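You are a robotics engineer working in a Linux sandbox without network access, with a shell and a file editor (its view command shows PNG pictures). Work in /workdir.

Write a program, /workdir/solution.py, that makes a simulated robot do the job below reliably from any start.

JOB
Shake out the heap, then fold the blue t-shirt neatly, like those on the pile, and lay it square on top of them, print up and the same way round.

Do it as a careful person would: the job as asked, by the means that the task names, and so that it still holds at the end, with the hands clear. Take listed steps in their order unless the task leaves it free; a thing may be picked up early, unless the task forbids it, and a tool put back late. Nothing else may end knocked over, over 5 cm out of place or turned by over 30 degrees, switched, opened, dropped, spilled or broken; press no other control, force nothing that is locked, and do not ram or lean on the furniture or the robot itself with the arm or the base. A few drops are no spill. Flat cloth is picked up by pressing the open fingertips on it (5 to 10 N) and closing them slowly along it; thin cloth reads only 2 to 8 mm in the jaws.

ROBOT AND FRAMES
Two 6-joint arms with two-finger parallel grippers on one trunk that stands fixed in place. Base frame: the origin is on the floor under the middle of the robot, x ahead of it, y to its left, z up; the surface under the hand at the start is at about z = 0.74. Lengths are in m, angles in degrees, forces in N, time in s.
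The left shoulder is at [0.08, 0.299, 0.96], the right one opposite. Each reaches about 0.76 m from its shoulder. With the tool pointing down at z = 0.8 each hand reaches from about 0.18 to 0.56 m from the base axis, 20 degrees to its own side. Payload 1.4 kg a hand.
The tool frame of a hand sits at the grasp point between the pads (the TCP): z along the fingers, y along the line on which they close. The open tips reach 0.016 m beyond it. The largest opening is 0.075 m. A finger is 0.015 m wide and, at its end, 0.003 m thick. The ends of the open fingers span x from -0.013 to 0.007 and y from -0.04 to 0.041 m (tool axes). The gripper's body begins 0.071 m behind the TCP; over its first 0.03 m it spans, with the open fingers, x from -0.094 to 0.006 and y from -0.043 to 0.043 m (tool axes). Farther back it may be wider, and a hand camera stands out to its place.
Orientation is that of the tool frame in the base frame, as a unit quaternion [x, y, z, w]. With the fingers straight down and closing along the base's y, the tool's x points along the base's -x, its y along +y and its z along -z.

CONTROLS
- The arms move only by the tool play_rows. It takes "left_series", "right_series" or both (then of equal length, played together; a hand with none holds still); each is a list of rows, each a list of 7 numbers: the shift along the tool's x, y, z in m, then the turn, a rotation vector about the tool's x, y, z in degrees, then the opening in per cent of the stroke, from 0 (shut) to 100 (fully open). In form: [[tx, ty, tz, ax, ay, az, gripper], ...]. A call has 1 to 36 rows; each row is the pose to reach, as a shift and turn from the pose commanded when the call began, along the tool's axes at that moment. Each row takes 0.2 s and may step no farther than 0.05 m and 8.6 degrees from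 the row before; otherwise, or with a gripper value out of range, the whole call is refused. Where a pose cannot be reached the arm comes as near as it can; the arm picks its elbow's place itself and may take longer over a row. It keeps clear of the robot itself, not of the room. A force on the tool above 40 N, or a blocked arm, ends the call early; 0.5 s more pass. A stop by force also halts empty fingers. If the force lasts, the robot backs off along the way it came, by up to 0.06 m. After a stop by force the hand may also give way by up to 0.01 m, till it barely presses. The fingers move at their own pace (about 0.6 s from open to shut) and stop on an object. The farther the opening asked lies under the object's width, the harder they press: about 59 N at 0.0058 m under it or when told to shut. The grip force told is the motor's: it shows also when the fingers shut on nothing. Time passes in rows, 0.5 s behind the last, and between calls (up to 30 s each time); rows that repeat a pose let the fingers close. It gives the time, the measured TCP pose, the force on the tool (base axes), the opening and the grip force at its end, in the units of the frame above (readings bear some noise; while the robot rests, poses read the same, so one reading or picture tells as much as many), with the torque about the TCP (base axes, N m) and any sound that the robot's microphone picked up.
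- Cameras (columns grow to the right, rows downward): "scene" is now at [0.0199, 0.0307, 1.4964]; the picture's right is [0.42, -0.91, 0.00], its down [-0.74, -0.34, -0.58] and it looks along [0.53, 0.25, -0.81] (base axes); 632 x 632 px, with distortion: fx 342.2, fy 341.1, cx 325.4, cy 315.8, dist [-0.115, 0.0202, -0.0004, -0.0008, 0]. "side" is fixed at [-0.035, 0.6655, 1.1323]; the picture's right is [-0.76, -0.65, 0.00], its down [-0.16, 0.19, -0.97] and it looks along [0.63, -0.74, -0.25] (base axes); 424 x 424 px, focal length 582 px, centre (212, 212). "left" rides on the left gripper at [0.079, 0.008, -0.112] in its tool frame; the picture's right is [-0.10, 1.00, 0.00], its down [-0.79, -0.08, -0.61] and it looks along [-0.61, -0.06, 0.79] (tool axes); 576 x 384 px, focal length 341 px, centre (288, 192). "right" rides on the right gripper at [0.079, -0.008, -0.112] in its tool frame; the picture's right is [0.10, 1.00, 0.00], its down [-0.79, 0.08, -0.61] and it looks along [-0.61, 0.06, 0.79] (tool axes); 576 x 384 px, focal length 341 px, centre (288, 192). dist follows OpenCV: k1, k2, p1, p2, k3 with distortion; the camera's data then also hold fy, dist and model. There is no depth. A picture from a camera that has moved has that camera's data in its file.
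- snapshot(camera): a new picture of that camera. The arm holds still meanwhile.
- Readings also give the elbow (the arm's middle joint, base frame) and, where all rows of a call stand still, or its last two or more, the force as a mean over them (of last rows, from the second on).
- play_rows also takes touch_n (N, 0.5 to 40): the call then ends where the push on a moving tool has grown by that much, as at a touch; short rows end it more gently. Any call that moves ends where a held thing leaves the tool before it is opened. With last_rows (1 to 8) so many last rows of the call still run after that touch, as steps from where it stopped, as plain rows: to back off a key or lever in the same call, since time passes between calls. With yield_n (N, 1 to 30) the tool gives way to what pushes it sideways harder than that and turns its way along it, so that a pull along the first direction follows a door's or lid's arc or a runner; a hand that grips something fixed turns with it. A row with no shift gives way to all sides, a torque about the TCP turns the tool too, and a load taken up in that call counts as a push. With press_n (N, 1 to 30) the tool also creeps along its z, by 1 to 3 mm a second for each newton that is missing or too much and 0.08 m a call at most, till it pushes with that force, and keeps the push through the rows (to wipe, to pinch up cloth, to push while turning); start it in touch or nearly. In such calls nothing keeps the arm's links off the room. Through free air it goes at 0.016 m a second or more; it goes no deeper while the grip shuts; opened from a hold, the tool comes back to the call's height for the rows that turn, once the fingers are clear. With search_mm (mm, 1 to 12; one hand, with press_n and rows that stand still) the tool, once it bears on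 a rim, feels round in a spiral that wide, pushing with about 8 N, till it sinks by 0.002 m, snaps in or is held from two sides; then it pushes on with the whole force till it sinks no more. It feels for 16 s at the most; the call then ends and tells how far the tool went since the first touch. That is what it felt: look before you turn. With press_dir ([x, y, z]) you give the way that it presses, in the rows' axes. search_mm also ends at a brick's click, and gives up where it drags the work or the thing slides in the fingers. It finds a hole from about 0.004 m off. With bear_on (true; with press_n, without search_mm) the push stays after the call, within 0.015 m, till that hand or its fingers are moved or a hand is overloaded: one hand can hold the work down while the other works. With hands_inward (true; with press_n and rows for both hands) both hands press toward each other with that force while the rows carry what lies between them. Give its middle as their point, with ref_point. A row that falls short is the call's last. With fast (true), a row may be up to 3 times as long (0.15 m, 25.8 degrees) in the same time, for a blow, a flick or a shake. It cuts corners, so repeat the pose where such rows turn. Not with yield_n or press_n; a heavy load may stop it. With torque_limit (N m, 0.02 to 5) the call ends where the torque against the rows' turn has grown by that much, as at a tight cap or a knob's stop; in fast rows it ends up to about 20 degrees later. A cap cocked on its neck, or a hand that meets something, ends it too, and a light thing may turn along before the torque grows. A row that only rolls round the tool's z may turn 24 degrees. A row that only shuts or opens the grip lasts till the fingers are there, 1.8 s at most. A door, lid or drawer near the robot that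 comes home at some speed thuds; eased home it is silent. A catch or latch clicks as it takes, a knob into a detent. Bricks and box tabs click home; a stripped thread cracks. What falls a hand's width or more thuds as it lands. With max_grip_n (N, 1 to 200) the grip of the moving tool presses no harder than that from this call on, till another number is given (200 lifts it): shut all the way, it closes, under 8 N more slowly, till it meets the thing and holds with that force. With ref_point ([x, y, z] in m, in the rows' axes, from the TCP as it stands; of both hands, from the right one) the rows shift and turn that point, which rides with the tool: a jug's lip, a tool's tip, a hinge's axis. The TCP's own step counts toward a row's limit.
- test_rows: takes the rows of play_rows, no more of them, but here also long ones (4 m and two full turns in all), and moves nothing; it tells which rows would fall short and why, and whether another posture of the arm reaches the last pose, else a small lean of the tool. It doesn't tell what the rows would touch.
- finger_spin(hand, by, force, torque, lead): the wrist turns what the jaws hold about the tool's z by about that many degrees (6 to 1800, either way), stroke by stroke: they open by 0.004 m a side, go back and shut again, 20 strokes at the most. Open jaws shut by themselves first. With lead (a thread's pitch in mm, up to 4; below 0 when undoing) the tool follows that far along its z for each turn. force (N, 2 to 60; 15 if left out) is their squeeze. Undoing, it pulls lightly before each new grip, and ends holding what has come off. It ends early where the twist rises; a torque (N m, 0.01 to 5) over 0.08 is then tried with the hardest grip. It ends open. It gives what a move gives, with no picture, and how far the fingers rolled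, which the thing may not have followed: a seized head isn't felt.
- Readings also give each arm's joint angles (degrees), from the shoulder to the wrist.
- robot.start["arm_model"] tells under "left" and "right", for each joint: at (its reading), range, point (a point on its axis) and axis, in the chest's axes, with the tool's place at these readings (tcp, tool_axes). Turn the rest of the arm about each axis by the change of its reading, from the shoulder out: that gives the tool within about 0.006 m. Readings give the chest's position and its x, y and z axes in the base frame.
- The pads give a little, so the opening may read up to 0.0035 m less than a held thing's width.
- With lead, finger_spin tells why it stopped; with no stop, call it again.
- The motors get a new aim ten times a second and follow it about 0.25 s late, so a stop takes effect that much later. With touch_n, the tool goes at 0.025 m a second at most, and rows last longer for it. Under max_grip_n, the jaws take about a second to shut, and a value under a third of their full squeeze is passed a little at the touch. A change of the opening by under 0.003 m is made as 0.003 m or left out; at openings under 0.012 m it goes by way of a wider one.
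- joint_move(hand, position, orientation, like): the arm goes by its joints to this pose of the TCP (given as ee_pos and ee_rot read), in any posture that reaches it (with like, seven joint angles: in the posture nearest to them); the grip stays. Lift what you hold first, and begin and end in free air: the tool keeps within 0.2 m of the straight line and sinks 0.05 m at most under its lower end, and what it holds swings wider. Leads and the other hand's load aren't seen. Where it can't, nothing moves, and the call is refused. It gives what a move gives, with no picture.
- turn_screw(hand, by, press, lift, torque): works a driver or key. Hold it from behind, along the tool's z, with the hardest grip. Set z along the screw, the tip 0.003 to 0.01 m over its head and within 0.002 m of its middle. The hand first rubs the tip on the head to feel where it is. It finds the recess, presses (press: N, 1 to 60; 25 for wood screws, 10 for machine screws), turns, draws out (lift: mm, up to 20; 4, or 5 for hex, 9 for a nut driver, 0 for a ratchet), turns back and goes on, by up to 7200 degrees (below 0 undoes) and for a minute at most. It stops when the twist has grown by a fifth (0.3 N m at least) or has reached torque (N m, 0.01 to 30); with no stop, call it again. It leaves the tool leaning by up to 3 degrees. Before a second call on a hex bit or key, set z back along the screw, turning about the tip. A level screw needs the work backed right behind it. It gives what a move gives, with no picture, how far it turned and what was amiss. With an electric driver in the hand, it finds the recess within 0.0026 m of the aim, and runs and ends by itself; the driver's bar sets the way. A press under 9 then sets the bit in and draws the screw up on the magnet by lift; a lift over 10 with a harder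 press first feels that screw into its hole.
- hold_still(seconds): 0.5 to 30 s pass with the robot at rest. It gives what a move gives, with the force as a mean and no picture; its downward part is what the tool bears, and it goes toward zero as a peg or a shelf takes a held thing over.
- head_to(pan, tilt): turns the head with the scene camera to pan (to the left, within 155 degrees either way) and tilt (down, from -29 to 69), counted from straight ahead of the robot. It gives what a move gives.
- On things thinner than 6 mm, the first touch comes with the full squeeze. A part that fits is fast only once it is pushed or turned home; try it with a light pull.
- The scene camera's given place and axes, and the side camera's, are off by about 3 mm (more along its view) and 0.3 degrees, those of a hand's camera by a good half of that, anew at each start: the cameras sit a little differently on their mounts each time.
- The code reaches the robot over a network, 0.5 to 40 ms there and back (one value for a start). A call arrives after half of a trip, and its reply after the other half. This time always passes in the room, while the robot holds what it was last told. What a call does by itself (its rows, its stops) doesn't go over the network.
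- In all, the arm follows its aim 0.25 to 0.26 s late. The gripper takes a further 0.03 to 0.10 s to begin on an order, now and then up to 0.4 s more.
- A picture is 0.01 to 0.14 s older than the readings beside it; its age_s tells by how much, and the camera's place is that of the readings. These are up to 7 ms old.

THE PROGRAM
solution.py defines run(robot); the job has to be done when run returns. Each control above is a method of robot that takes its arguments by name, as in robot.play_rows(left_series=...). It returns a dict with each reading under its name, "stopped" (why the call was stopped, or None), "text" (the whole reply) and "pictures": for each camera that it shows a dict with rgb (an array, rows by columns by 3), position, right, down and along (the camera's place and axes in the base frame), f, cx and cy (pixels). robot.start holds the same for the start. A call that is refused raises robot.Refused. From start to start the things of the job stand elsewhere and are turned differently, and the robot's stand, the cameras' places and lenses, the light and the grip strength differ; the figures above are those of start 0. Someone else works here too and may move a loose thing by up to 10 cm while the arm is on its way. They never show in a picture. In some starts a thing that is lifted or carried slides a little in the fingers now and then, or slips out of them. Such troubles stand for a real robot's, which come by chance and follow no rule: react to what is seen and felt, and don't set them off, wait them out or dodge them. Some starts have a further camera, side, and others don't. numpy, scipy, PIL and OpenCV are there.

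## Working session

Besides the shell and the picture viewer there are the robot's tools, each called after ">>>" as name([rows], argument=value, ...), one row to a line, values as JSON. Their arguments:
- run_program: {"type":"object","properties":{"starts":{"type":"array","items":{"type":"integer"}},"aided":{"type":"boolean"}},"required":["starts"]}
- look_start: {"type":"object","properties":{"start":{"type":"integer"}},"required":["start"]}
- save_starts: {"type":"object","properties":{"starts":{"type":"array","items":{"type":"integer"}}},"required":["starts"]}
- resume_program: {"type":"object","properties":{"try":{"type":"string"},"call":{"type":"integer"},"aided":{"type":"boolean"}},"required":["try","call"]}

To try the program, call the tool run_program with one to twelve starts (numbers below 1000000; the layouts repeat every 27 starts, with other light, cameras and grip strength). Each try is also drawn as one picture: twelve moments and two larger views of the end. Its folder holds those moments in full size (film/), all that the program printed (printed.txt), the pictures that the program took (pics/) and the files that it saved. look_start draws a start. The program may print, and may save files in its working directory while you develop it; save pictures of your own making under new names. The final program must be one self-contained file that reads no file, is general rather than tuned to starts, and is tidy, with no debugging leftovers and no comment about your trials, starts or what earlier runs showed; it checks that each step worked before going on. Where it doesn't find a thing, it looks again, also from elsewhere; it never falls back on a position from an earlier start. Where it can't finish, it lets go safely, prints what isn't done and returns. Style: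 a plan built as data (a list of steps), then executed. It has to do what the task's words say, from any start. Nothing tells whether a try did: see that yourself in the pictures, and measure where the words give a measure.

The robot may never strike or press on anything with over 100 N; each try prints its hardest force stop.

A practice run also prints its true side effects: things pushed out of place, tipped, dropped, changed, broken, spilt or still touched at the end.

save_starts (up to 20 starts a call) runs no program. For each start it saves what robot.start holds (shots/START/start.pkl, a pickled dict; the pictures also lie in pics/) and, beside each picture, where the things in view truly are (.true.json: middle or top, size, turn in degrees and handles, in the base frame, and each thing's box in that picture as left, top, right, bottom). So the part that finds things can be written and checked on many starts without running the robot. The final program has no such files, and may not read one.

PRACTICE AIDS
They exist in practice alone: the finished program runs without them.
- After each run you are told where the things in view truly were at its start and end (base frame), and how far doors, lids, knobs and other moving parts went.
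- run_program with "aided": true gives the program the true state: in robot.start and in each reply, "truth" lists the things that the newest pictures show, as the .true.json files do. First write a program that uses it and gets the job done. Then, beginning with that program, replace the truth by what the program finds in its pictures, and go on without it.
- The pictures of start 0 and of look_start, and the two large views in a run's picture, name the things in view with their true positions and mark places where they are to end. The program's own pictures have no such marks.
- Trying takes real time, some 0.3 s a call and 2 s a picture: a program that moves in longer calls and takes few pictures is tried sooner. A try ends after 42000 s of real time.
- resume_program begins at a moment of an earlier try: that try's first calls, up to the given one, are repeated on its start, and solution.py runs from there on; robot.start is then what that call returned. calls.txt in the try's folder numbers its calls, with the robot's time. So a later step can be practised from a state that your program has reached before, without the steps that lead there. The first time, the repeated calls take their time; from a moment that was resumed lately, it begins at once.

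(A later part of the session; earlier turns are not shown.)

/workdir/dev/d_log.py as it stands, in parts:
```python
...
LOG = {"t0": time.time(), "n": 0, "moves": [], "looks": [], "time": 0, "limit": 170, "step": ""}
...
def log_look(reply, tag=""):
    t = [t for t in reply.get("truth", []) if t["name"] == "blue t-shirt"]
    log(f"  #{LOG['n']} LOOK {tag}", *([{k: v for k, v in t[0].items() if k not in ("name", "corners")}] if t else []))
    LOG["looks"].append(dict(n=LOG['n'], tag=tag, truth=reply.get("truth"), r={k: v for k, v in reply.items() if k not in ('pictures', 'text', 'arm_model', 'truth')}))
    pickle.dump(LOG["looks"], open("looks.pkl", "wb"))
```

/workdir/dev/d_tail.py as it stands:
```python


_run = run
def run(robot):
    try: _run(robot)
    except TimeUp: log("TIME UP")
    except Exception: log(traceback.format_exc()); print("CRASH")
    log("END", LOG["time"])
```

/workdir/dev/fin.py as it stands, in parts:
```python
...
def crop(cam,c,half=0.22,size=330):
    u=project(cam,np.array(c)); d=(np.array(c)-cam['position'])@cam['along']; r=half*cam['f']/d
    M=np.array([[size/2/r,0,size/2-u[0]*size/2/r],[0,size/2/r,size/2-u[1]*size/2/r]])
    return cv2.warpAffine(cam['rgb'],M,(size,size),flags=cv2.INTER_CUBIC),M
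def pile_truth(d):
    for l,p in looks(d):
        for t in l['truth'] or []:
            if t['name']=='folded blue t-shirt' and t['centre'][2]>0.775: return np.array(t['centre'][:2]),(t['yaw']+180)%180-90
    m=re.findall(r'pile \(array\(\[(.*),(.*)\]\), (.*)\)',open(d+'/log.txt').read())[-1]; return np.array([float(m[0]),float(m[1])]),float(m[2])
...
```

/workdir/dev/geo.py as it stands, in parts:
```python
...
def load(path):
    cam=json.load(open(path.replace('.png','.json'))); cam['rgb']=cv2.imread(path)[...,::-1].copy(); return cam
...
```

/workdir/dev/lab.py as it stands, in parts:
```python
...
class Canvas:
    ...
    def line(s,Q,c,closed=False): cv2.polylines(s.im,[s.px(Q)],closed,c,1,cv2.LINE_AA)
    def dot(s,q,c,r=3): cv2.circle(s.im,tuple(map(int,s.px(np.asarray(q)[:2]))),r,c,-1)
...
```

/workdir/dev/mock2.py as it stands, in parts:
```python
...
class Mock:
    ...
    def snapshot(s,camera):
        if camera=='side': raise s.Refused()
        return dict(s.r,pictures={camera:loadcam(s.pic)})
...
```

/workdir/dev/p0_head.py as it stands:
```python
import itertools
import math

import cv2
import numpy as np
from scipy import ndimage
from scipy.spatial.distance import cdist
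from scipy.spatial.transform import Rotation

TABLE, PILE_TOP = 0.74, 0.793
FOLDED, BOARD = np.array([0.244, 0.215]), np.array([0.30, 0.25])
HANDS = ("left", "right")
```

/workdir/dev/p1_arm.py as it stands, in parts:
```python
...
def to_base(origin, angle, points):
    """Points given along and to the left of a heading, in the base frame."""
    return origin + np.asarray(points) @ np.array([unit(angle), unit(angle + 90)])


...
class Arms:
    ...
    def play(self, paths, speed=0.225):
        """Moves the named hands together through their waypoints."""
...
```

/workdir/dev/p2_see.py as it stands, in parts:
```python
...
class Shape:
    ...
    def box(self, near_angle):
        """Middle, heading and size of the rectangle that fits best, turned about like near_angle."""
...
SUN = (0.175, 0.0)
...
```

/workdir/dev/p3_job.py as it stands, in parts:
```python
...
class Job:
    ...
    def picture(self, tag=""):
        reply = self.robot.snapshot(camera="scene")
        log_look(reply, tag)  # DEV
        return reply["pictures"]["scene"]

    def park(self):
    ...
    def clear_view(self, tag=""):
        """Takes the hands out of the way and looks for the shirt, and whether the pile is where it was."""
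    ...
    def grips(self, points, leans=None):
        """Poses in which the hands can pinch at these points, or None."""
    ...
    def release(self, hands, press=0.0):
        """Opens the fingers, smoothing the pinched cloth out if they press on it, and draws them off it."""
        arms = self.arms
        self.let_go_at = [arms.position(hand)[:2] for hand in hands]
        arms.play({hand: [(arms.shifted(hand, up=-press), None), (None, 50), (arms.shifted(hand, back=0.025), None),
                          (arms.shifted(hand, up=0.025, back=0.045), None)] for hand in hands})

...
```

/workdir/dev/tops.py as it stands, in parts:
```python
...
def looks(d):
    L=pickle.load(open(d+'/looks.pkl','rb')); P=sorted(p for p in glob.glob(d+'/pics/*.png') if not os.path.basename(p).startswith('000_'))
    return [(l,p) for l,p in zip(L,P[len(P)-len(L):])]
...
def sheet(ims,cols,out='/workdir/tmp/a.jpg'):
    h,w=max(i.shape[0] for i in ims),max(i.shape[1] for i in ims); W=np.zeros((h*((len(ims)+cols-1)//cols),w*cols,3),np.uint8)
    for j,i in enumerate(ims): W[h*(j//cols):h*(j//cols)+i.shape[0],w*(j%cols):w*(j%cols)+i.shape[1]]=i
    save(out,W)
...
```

View /workdir/tmp/a.jpg

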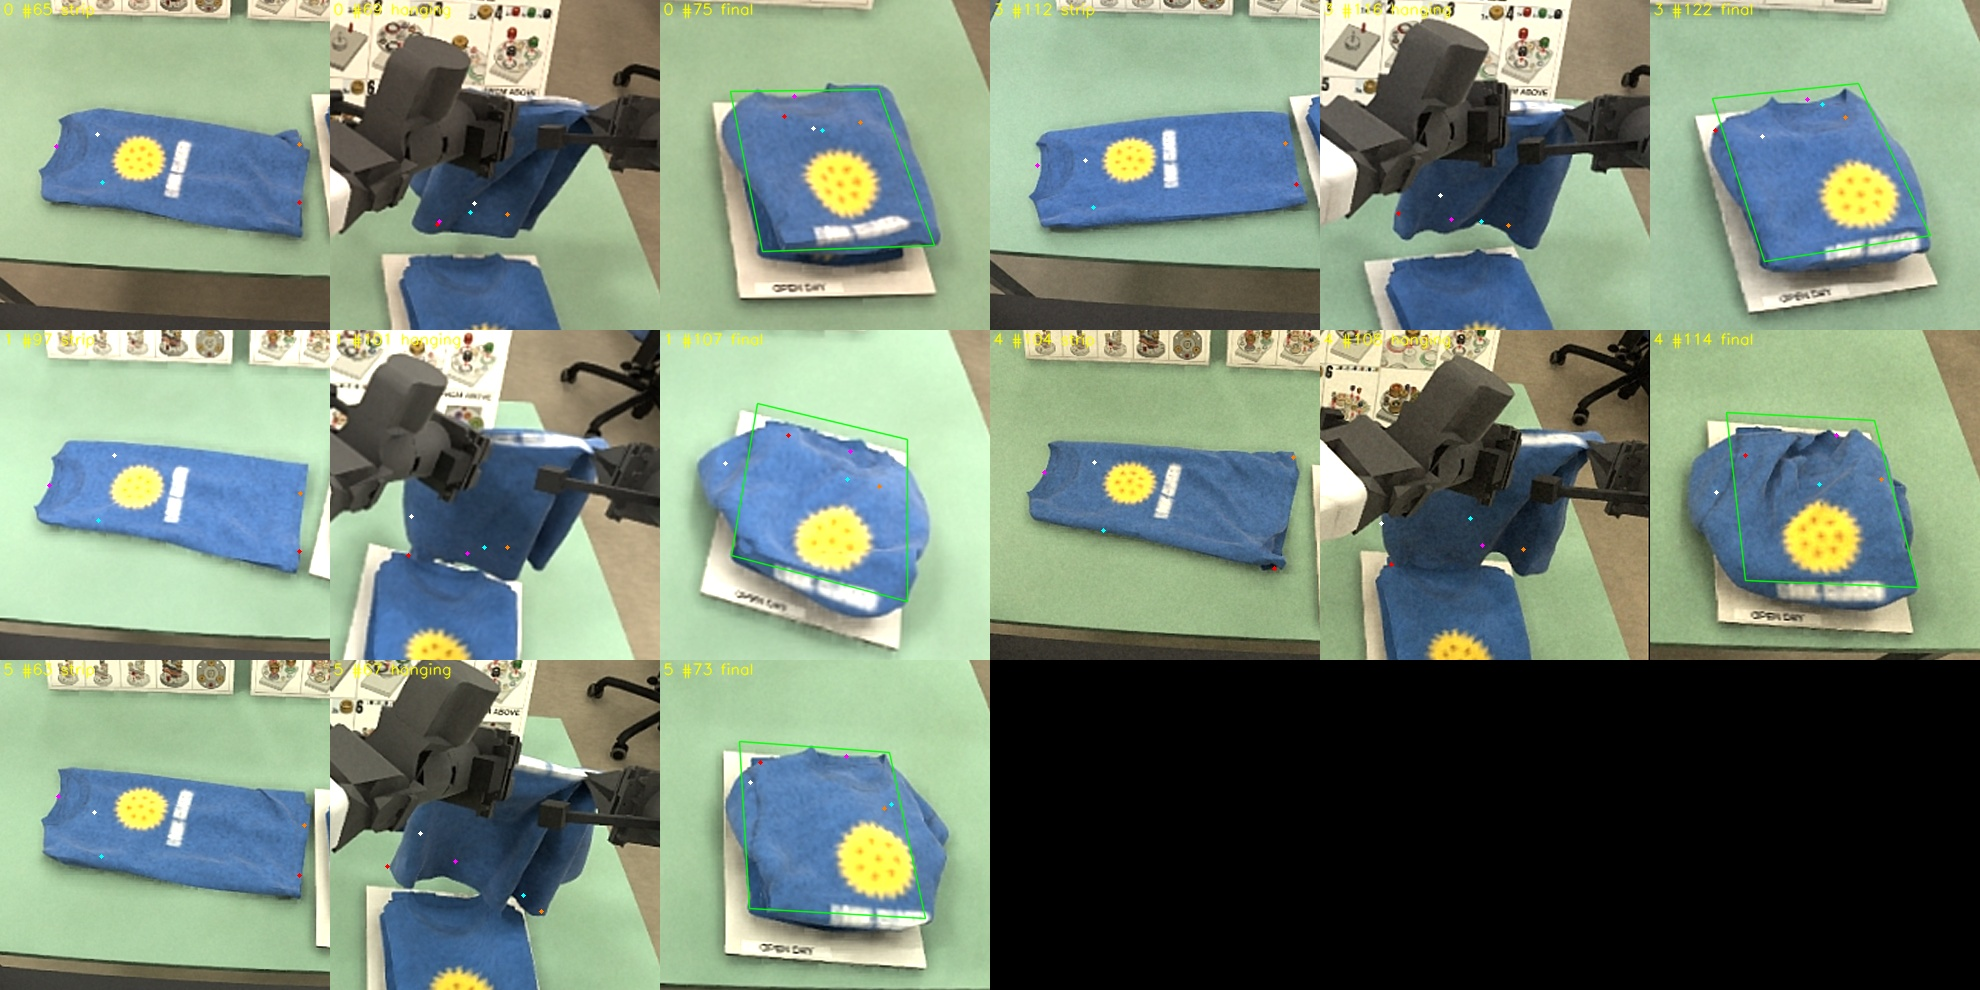

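```bash
cd /workdir && ls runs/018_start0/pics runs/018_start0/film && cat dev/tops.py && cat > tmp/v1.py <<'E'
exec(open('/workdir/dev/fin.py').read().split("if __name__")[0])
d='/workdir/runs/'+sys.argv[1]; ims=[]
for l,p in looks(d):
    if l['tag'] in sys.argv[2].split(','):
        cam=load(p); t=[t for t in (l['truth'] or []) if t['name']=='blue t-shirt']
        im,M=crop(cam,t[0]['centre'],0.2,480); ims.append(np.clip(im*1.4,0,255).astype(np.uint8))
sheet(ims,3)
E
python3 tmp/v1.py 018_start0 "hanging,placed held,final"
```

```text
runs/018_start0/film:
00_0s.png
01_18s.png
02_30s.png
03_51s.png
04_72s.png
05_85s.png
06_99s.png
07_105s.png
08_118s.png
09_137s.png
10_144s.png
11_152s.png

runs/018_start0/pics:
065_scene.json
065_scene.png
069_scene.json
069_scene.png
070_scene.json
070_scene.png
077_scene.json
077_scene.png
082_scene.json
082_scene.png
092_scene.json
092_scene.png
093_side.json
093_side.png
095_scene.json
095_scene.png
098_scene.json
098_scene.png
099_side.json
099_side.png
import sys,glob,pickle,os,re
sys.path.insert(0,'/workdir/dev')
from geo import *
def looks(d):
    L=pickle.load(open(d+'/looks.pkl','rb')); P=sorted(p for p in glob.glob(d+'/pics/*.png') if not os.path.basename(p).startswith('000_'))
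    return [(l,p) for l,p in zip(L,P[len(P)-len(L):])]
def tile(d,l,p,res=0.0024,xr=(0.14,0.86),yr=(-0.22,0.62),marks=True):
    im=top(load(p),xr=xr,yr=yr,res=res,grid=False,z=0.745)
    px=lambda q:(int((yr[1]-q[1])/res),int((xr[1]-q[0])/res))
    t=[t for t in (l['truth'] or []) if t['name']=='blue t-shirt']
    if t and marks and 'own_corners' in t[0]:
        for q,c in zip(t[0]['own_corners']+[t[0]['neck']],[(255,0,0),(255,128,0),(0,255,255),(255,255,255),(255,0,255)]): cv2.circle(im,px(q),3,c,-1)
    cv2.putText(im,f"{d.split('start')[-1]} #{l['n']} {l['tag']}",(3,14),0,0.5,(255,255,0),1,cv2.LINE_AA)
    return im
def sheet(ims,cols,out='/workdir/tmp/a.jpg'):
    h,w=max(i.shape[0] for i in ims),max(i.shape[1] for i in ims); W=np.zeros((h*((len(ims)+cols-1)//cols),w*cols,3),np.uint8)
    for j,i in enumerate(ims): W[h*(j//cols):h*(j//cols)+i.shape[0],w*(j%cols):w*(j%cols)+i.shape[1]]=i
    save(out,W)
def rundirs(pat): return sorted(glob.glob('/workdir/runs/'+pat+'*'),key=lambda d:[int(x) for x in re.findall(r'\d+',d)])
if __name__=='__main__':
    res=float(sys.argv[4]) if len(sys.argv)>4 else 0.0028
    ims=[tile(d,l,p,res) for d in rundirs(sys.argv[1]) for l,p in looks(d) if re.fullmatch(sys.argv[2],l['tag']) and 'scene' in p]
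    sheet(ims,int(sys.argv[3]))
```

View /workdir/tmp/a.jpg

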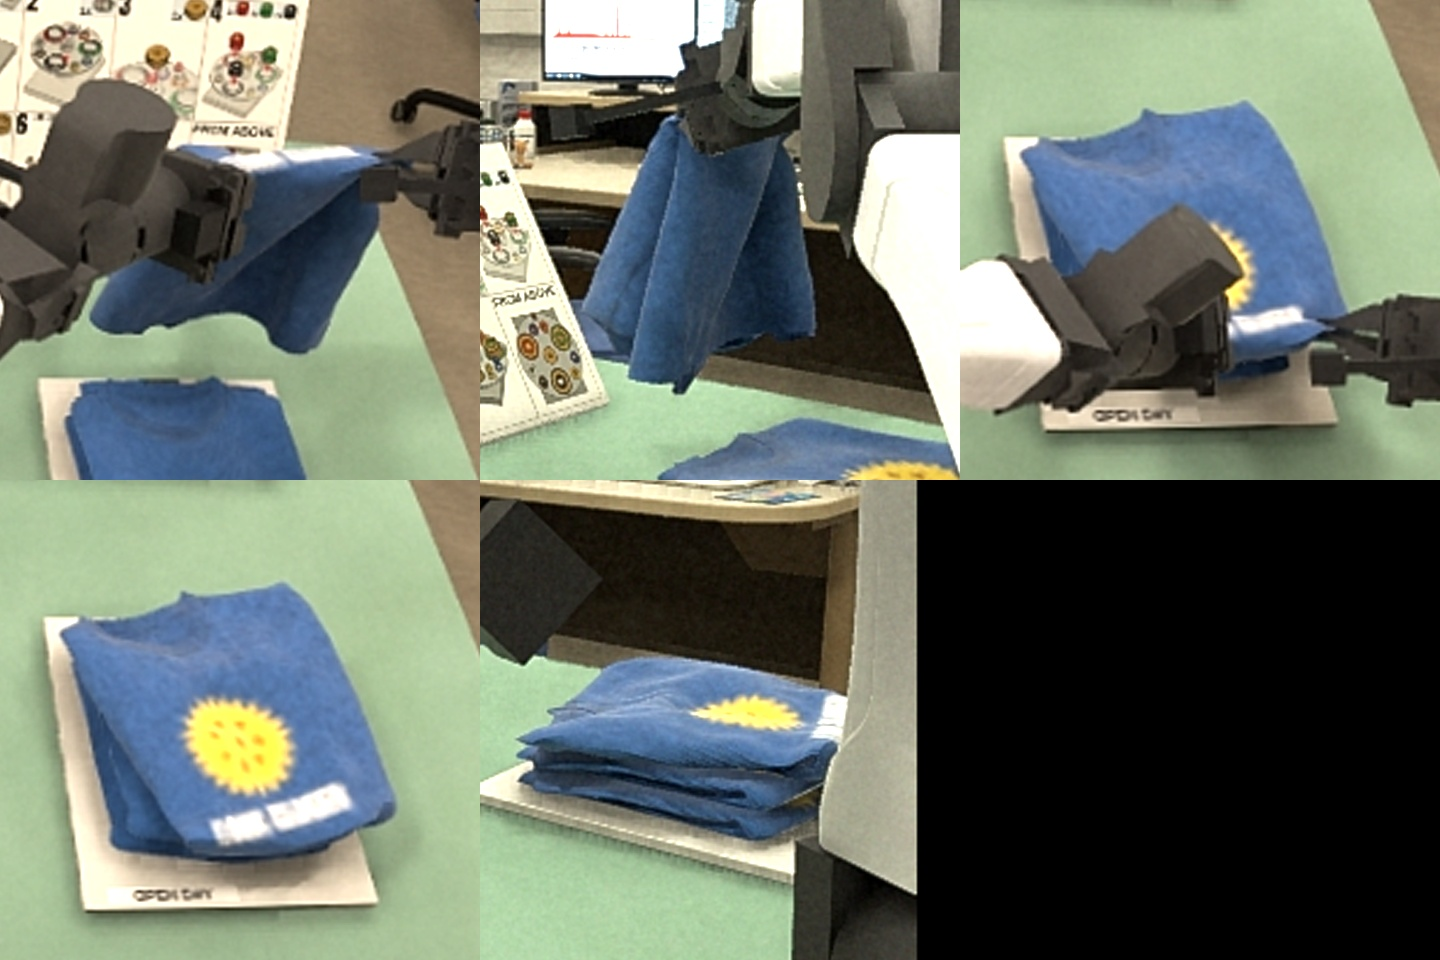

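```bash
cd /workdir && cat > tmp/v2.py <<'E'
exec(open('/workdir/dev/fin.py').read().split("if __name__")[0])
ims=[]
for run in sys.argv[2:]:
  d='/workdir/runs/'+run
  P=pile_truth(d)
  for l,p in looks(d):
    if l['tag'] in sys.argv[1].split(',') and 'scene' in p:
        cam=load(p); r=l['r']
        tips=[np.array(r[h+'_ee_pos'])+Rotation.from_quat(r[h+'_ee_rot']).apply([0,0,0.016]) for h in HANDS]
        z=np.mean(tips,axis=0)[2] if l['tag']!='final' else 0.815
        c=np.mean(tips,axis=0) if l['tag']=='hanging' else P[0]
        cv=Canvas(cam,(c[0]-0.2,c[0]+0.2),(c[1]-0.2,c[1]+0.2),0.001,z,run+' '+l['tag']); cv.im=np.clip(cv.im*1.5,0,255).astype(np.uint8)
        for t in tips: cv.dot(t,(255,0,0),2)
        if l['tag']!='hanging': cv.line(to_base(*P,np.array([[1,1],[1,-1],[-1,-1],[-1,1]])*FOLDED/2),(0,255,0),True)
        ims.append(cv.im)
sheet(ims,len(sys.argv[1].split(',')) if len(sys.argv[1].split(','))>2 else 4)
E
python3 tmp/v2.py "hanging,placed held,final" 018_start0 017_start0 017_start3
```

```text
Traceback (most recent call last):
  File "/workdir/tmp/v2.py", line 9, in <module>
    tips=[np.array(r[h+'_ee_pos'])+Rotation.from_quat(r[h+'_ee_rot']).apply([0,0,0.016]) for h in HANDS]
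                   ~^^^^^^^^^^^^^
KeyError: 'left_ee_pos'
```

View /workdir/tmp/a.jpg

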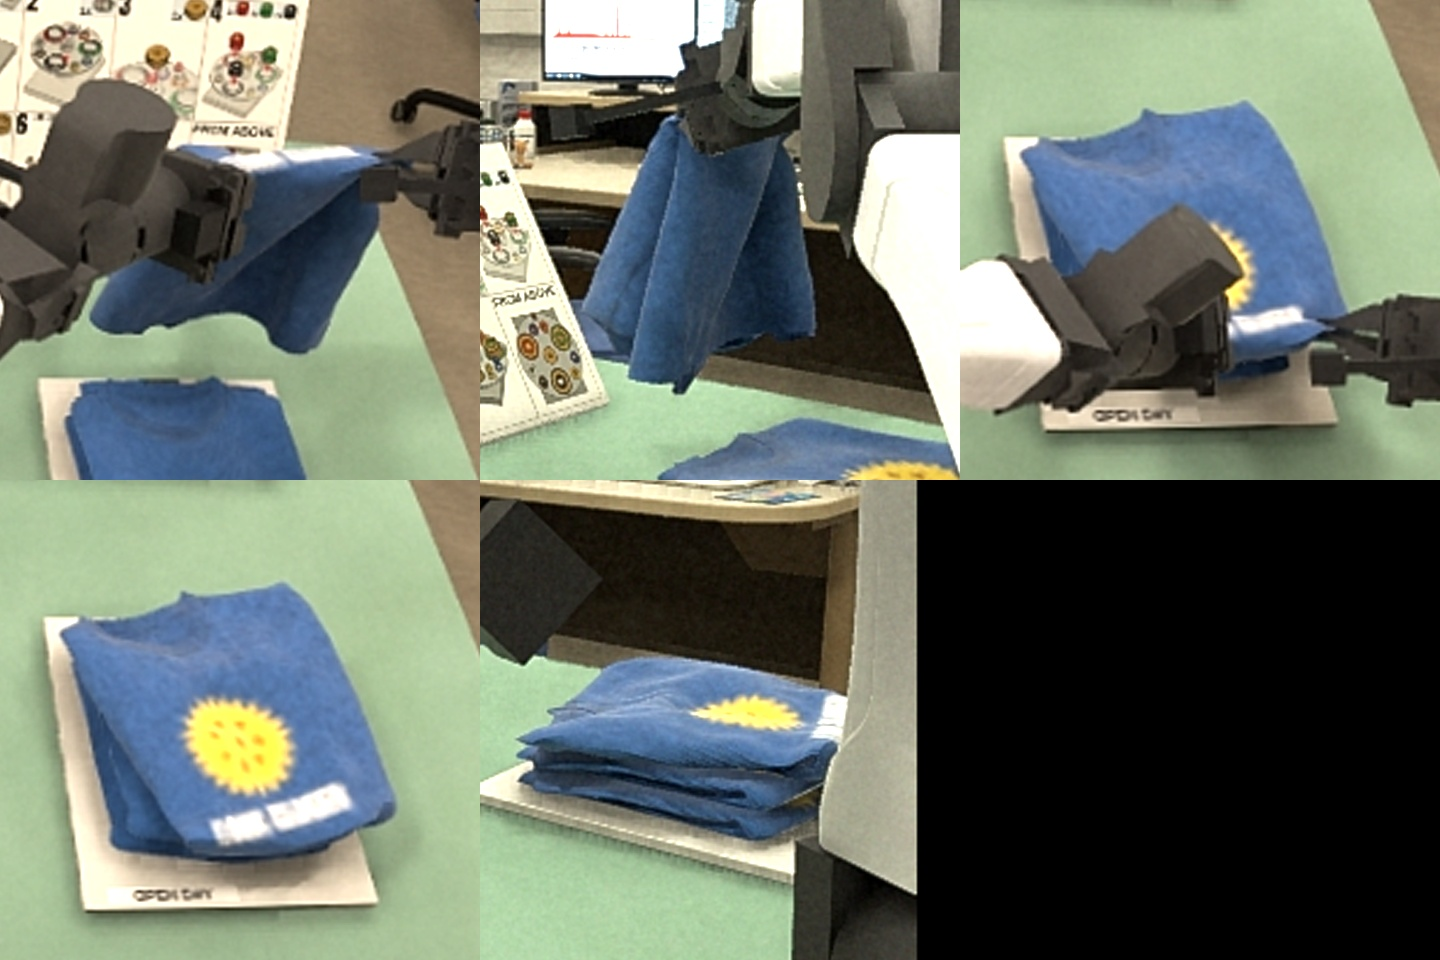

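```bash
cd /workdir && sed -i "s/cam=load(p); r=l\['r'\]/cam=load(p); r=[m for m in pickle.load(open(d+'\/moves.pkl','rb')) if m['n']<l['n']][-1]['r']/" tmp/v2.py && python3 tmp/v2.py "hanging,placed held,final" 018_start0 017_start0 017_start3 && echo ok
```

```text
ok
```

View /workdir/tmp/a.jpg

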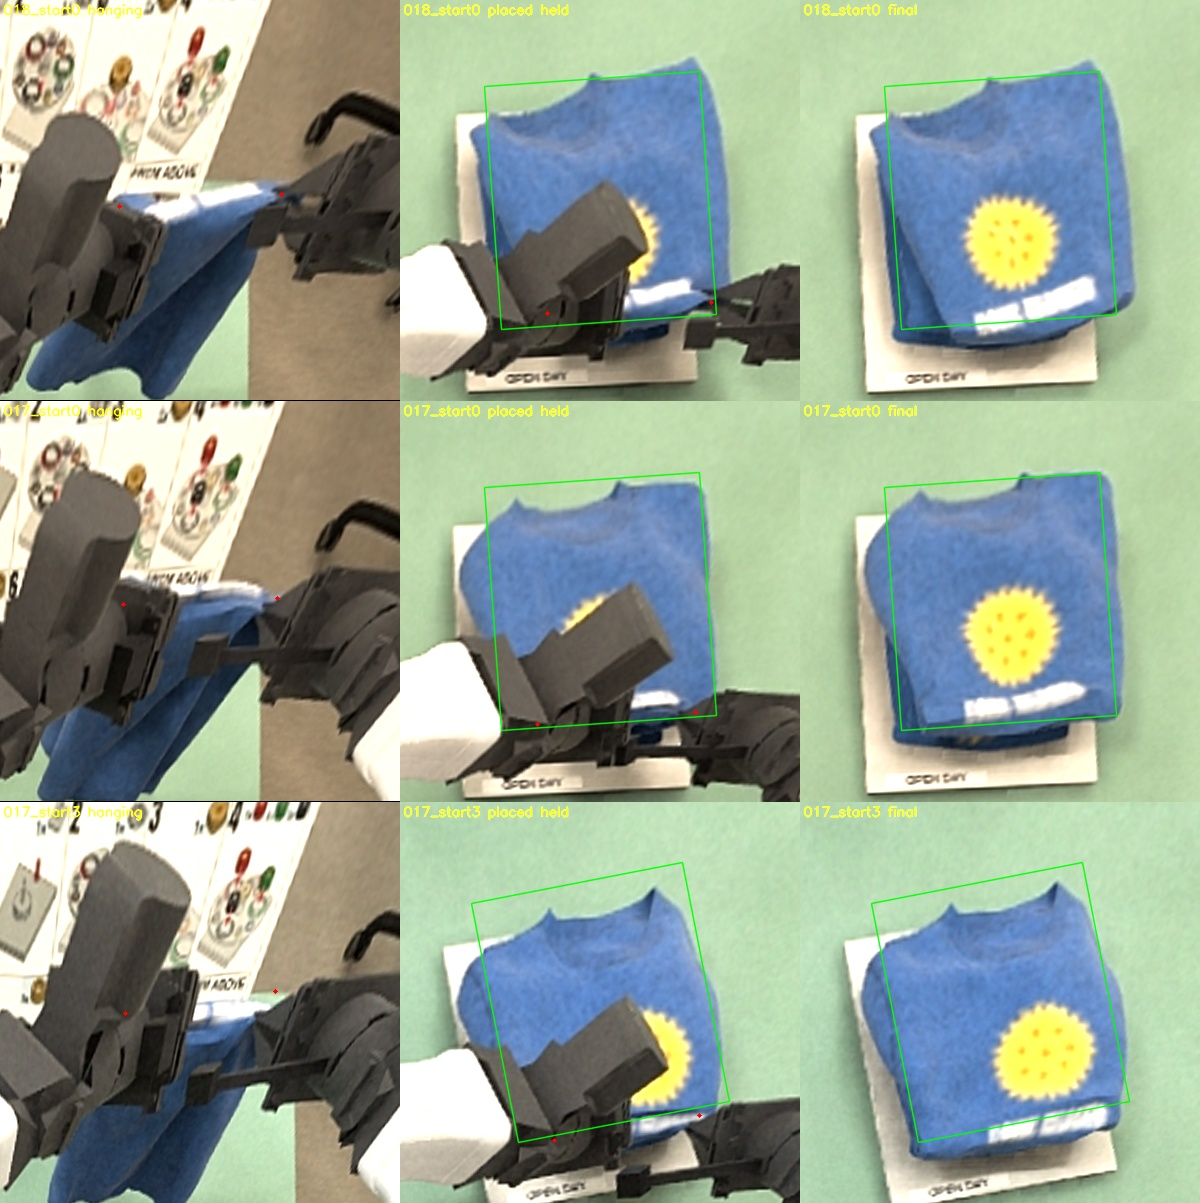

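```bash
cd /workdir && sed -n 48,68p runs/018_start0/calls.txt | cut -c1-100; cat dev/build.sh; cat dev/mock2.py | head -80
```

```text
48 94.4 s play_rows
49 96.5 s play_rows
50 96.6 s snapshot
51 97.4 s joint_move
52 98.1 s joint_move
53 99.2 s head_to
54 99.2 s snapshot
55 99.6 s snapshot
56 102.3 s play_rows
57 105.2 s play_rows
58 108.8 s play_rows
59 111.0 s play_rows
60 111.0 s snapshot
61 116.2 s play_rows
62 117.7 s play_rows
63 120.3 s play_rows
64 120.3 s snapshot
65 122.7 s play_rows
66 129.4 s play_rows
67 131.0 s play_rows
68 133.3 s play_rows
cd /workdir/dev; cat p0_head.py d_log.py p1_arm.py p2_see.py p3_job.py d_resume.py d_tail.py > ../solution.py
"""Kinematic stand-in with synthetic pictures: runs every step of the plan."""
import sys,pickle,glob,json,os,numpy as np,cv2,time
from scipy.spatial.transform import Rotation as Rot
sys.path.insert(0,'/workdir/dev')
def loadcam(p):
    cam=json.load(open(p.replace('.png','.json'))); cam={k:(np.array(v) if isinstance(v,list) else v) for k,v in cam.items()}; cam['rgb']=cv2.imread(p)[...,::-1].copy(); return cam
class Mock:
    class Refused(Exception): pass
    def __init__(s,start,pic):
        s.start=pickle.load(open(f'/workdir/shots/{start}/start.pkl','rb')); s.r={k:v for k,v in s.start.items() if k!='pictures'}; s.pic=pic; s.r['stopped']=None; s.r['text']=''
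    def play_rows(s,fast=False,**kw):
        n=0
        for h in ('left','right'):
            rows=kw.get(h+'_series')
            if not rows: continue
            assert 1<=len(rows)<=36; n=len(rows); prev=np.zeros(7); k=3 if fast else 1
            for r in rows:
                r=np.array(r); assert np.linalg.norm(r[:3]-prev[:3])<=0.05*k,(r,prev)
                a=np.degrees((Rot.from_rotvec(prev[3:6],degrees=True).inv()*Rot.from_rotvec(r[3:6],degrees=True)).magnitude()); assert a<=8.6*k,(a,r,prev); prev=r
            R=Rot.from_quat(s.r[h+'_ee_rot']); s.r[h+'_ee_pos']=list(np.array(s.r[h+'_ee_pos'])+R.apply(r[:3])); s.r[h+'_ee_rot']=list((R*Rot.from_rotvec(r[3:6],degrees=True)).as_quat())
            s.r[h+'_gripper_width']=max(0.003,r[6]*0.00075)
        s.r['time']=round(s.r['time']+0.2*n+0.6,1)
        return dict(s.r,pictures={})
    def joint_move(s,hand,position,orientation):
        s.r[hand+'_ee_pos']=position; s.r[hand+'_ee_rot']=orientation; return dict(s.r,pictures={})
    def head_to(s,**kw): return dict(s.r,pictures={})
    def hold_still(s,**kw): return dict(s.r,pictures={})
    def snapshot(s,camera):
        if camera=='side': raise s.Refused()
        return dict(s.r,pictures={camera:loadcam(s.pic)})
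if __name__=='__main__':
    src=open('/workdir/solution.py').read()
    os.makedirs('/workdir/tmp/mock',exist_ok=True); os.chdir('/workdir/tmp/mock')
    if os.path.exists('log.txt'): os.remove('log.txt')
    g={}; exec(compile(src,'/workdir/solution.py','exec'),g)
    class Fake:
        def __init__(s,st):
            GRID=g['GRID']; t=[t for f in glob.glob(f'/workdir/shots/{st}/pics/*.true.json') for t in json.load(open(f))['things'] if t['name']=='folded blue t-shirt' and t['centre'][2]>0.775]
            s.pile=(np.array(t[0]['centre'][:2]),(t[0]['yaw']+90+90)%180-90) if t else (np.array([0.725,-0.13]),45.)
            rot=st in (8,13,15,23,25)
            s.top=((GRID.sum(-1)>0.31)&(GRID.sum(-1)<1.15)&(GRID[...,0]>0.18)) if rot else ((GRID[...,0]>(0.26 if s.pile[0][0]>0.46 else 0.21))&(GRID[...,0]<0.8)&(abs(GRID[...,1]-0.03)<0.55))
            s.top_depth=g['Shape'](s.top).depth
            s.free=g['Shape'](s.top&~np.all(np.abs(g['to_local'](*s.pile,GRID)+[0.008,0])<g['BOARD']/2+0.004,axis=-1))
        def find_pile(s,cam): return s.pile
    RealTable=g['Table']
    for st in map(int,sys.argv[1].split(',')):
        pic=f'/workdir/keep/survey/{st}.png'
        g['Table']=RealTable if os.path.exists(pic) else (lambda cam:Fake(st))
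        if not os.path.exists(pic): pic=f'/workdir/shots/{st}/pics/000_scene.png'
        g['LOG']['limit']=1e9
        job=g['Job'](g['Counting'](Mock(st,pic)))
        def synth(poly,frame,up=True):
            m=np.zeros(g['CELLS'],np.uint8); P=((frame.at(np.array(poly))-g['CORNER'])/g['CELL'])[:,::-1].round().astype(np.int32); cv2.fillPoly(m,[P],1)
            sh=g['Shape'](m>0); sh.sun=frame.at(g['SUN']) if up else None; sh.sun_area=0.006*up; job.table.shirt=lambda cam,z=0:sh; return sh
        half=[g[k] for k in ('BACK_NECK','COLLAR','SEAM','CUFF_TOP','CUFF_LOW','ARMPIT','HEM')]
        full=half+[(a,-b) for a,b in half[::-1]]
        DEV=[]
        orig=job.arms.resolved
        def spy(w):
            p,gap=orig(w)
            for h in w: DEV.append((h[0],np.linalg.norm((p[h]-w[h])[:3]),np.linalg.norm((p[h]-w[h])[3:]),gap,np.array(w[h]),p[h]))
            return p,gap
        job.arms.resolved=spy
        def step(name,f):
            t=time.process_time(); t0=job.arms.reading['time']; g['log']('STEP',name); DEV.clear()
            try: f(); res='ok'
            except g['Trouble'] as e: res='TROUBLE '+str(e); job.let_go()
            print(st,name,res,'%.0fs cpu%.1f'%(job.arms.reading['time']-t0,time.process_time()-t),'d%.0f a%.0f g%.0f'%(1000*max(d[1] for d in DEV),max(d[2] for d in DEV),1000*min(d[3] for d in DEV)) if DEV else '',end=' | ',flush=True)
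            if name in sys.argv[2:]:
                print()
                for d in DEV:
                    if d[1]>0.001 or d[2]>8: print('   ',d[0],d[4].round(2),(d[5]-d[4]).round(3),'%.3f'%d[3])
        step('survey',job.survey)
        if 'all' in sys.argv:
            synth(full,job.flat,False); step('shake',job.shake_out); job.hem_toward=job.flat.angle; g['ROUNDS']=2; step('spread',job.spread)
            def hem1():
                job.lay_across({'left':job.spreading.at((0.45,0.33)),'right':job.spreading.at((0.02,0.04))}); job.park()
                job.lay_by_hem({'left':job.spreading.at((0.4,0.27)),'right':job.spreading.at((0.1,0.27))}); job.park()
            step('hem1',hem1); step('flat',job.lay_flat)
        job.shirt=synth(full,job.flat,True); job.placing=job.flat
```

```bash
cd /workdir && cat > dev/d_exp1.py <<'E'


def resume(job):
    LOG["limit"] = 1e9
    arms, shirt = job.arms, job.clear_view("strip")
    middle, angle, size = shirt.box(job.strip.angle + 180)
    def hl(hand, tag): log_look(job.robot.snapshot(camera=hand), tag)
    for hand, side, down, opening, tilt in (("right", -1, 0.248, 50, 20), ("left", 1, 0.248, 50, 28), ("right", -1, 0.175, 30, 20), ("left", 1, 0.175, 30, 28)):
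        point = to_base(shirt.sun, angle, (SUN[0] - down, side * 0.05))
        pose = job.grips({hand: point}, {hand: (angle - 90, tilt)})[hand]
        at = lambda z: np.array([*pose[:2], z, *pose[3:]])
        arms.play({hand: [(at(0.85), opening)]}, speed=0.5)
        arms.play({hand: [(at(0.81), None), (at(0.78), None), (None, None)]})
        hl(hand, "hover")
        arms.play({hand: [(at(z), None) for z in (0.76, 0.75, 0.737, pose[2])] + [(None, None)]})
        hl(hand, "contact")
        arms.play({hand: [(None, 0)]})
        hl(hand, "closed")
        arms.play({hand: [(at(0.76), None), (None, None)]})
        hl(hand, "lifted")
        arms.play({hand: [(at(0.745), None)]})
        job.release([hand], press=0.012)
        job.park()
        job.picture("after")
    return 9
E
cat > dev/buildx.sh <<'E'
cd /workdir/dev; cat p0_head.py d_log.py p1_arm.py p2_see.py p3_job.py $1 d_tail.py > ../solution.py
E
sh dev/buildx.sh d_exp1.py && python3 -c "import ast;ast.parse(open('solution.py').read())"
```

```text
(no output)
```

>>> resume_program(try="018_start0", call=64, aided=true)

```text
start 0: the program ran to its end; ended at 179 s after 57 calls; force stops 0; side effects: none; picture: runs/019_start0/film.png
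truly, at the start (base frame, m): blue t-shirt middle [0.52, 0.261, 0.775], its own corners (two of the hem, then the upper outer ends) [[0.525, 0.341, 0.742], [0.543, 0.266, 0.741], [0.422, 0.244, 0.741], [0.593, 0.322, 0.743]], the middle of its top edge [0.467, 0.17, 0.741], 17% lying open; folded blue t-shirt middle [0.491, -0.302, 0.783], turned -86.0 degrees; folded blue t-shirt middle [0.485, -0.297, 0.762], turned -89.0 degrees
truly, at the end (base frame, m): blue t-shirt middle [0.431, 0.107, 0.747], its own corners (two of the hem, then the upper outer ends) [[0.382, -0.135, 0.742], [0.527, -0.126, 0.742], [0.396, 0.2, 0.741], [0.5, 0.232, 0.747]], the middle of its top edge [0.405, 0.312, 0.742], 52% lying open; folded blue t-shirt middle [0.491, -0.302, 0.783], turned -86.0 degrees; folded blue t-shirt middle [0.485, -0.297, 0.762], turned -89.0 degrees; shirt board middle [0.481, -0.301, 0.746], turned -87.0 degrees
```

```bash
cd /workdir && grep -E "^      [lr] \[0.[3-5]" runs/019_start0/log.txt | cut -c1-120; cat > tmp/v3.py <<'E'
exec(open('/workdir/dev/fin.py').read().split("if __name__")[0])
d='/workdir/runs/'+sys.argv[1]; ims=[]
for l,p in looks(d):
    if l['tag'] in sys.argv[2].split(','):
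        cam=load(p)
        if 'scene' in p: im=Canvas(cam,(0.27,0.6),(-0.16,0.34),0.0013,0.75).im
        else: im=cv2.resize(cam['rgb'],(384,256),interpolation=cv2.INTER_AREA)
        im=np.clip(im*1.3,0,255).astype(np.uint8); cv2.putText(im,f"#{l['n']} {l['tag']}",(3,14),0,0.5,(255,255,0),1,cv2.LINE_AA); ims.append(im)
sheet(ims,int(sys.argv[3]))
E
python3 tmp/v3.py 019_start0 hover,contact,closed,lifted,after 5
```

```text
      r [0.456 0.081 0.85 ] y0 t23 b0 err=[ 6  9 10] F=[-2 -1  0] w=37.8
      r [0.456 0.081 0.78 ] y0 t20 b0 err=[-3  1 13] F=[2 1 1] w=37.8
      r [0.456 0.081 0.72 ] y0 t20 b0 err=[ 4  9 31] F=[-4 -2  6] w=37.8
      r [0.456 0.081 0.72 ] y0 t20 b0 err=[ 6 13 31] F=[0 3 6] w=2.9
      r [0.456 0.081 0.76 ] y0 t20 b0 err=[ 0  5 -7] F=[-3 -2 -1] w=2.9
      r [0.456 0.081 0.745] y0 t20 b0 err=[-1  4  7] F=[2 4 2] w=2.9
      r [0.44  0.081 0.812] y0 t20 b0 err=[  3  -5 -20] F=[ 0 -2 -3] w=37.8
      l [0.36  0.092 0.85 ] y0 t28 b0 err=[-13   9  -1] F=[-3  2 -1] w=37.4
      l [0.36  0.092 0.78 ] y0 t28 b0 err=[ 2 -2  5] F=[1 0 3] w=37.4
      l [0.36  0.092 0.728] y0 t28 b0 err=[10 -7 14] F=[0 1 8] w=37.6
      l [0.36  0.092 0.728] y0 t28 b0 err=[ 15 -10  15] F=[-1  1  7] w=4.4
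      l [0.36  0.092 0.76 ] y0 t28 b0 err=[ 4 -1 -3] F=[ 2  0 -3] w=4.4
      l [0.36  0.092 0.745] y0 t28 b0 err=[ 5 -1  9] F=[0 1 4] w=4.4
      l [0.339 0.092 0.81 ] y0 t28 b0 err=[ 11 -12   4] F=[ 3 -2  1] w=37.4
      r [0.453 0.149 0.85 ] y6 t38 b0 err=[4 7 6] F=[-1 -3 -1] w=24.0
      r [0.453 0.149 0.78 ] y6 t32 b0 err=[-4 -1  0] F=[-8 -9  0] w=24.0
      r [0.453 0.149 0.716] y6 t32 b0 err=[ 7 15 42] F=[ -8 -10   8] w=20.9
      r [0.453 0.149 0.716] y6 t32 b0 err=[10 18 43] F=[-5 -4  7] w=2.6
      r [0.453 0.149 0.76 ] y6 t32 b0 err=[2 7 9] F=[ -8 -12   0] w=2.4
      r [0.453 0.149 0.745] y6 t32 b0 err=[ 2  7 20] F=[-1  2  3] w=2.4
      r [0.429 0.147 0.808] y6 t32 b0 err=[ 6  1 -5] F=[ 7 10  0] w=37.4
      l [0.359 0.164 0.85 ] y0 t28 b0 err=[-25  11  -6] F=[-2  2 -2] w=22.2
      l [0.359 0.164 0.78 ] y0 t28 b0 err=[-1 -1  4] F=[1 0 3] w=22.2
      l [0.359 0.164 0.728] y0 t28 b0 err=[12 -5 15] F=[-1  1  9] w=22.2
      l [0.359 0.164 0.728] y0 t28 b0 err=[15 -7 15] F=[-1  1  7] w=0.0
      l [0.359 0.164 0.76 ] y0 t28 b0 err=[-1  2 -4] F=[ 0  0 -4] w=0.0
      l [0.359 0.164 0.745] y0 t28 b0 err=[-1  2  6] F=[-2  1  3] w=0.0
      l [0.338 0.164 0.81 ] y0 t28 b0 err=[14 -9  4] F=[1 0 1] w=38.1
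```

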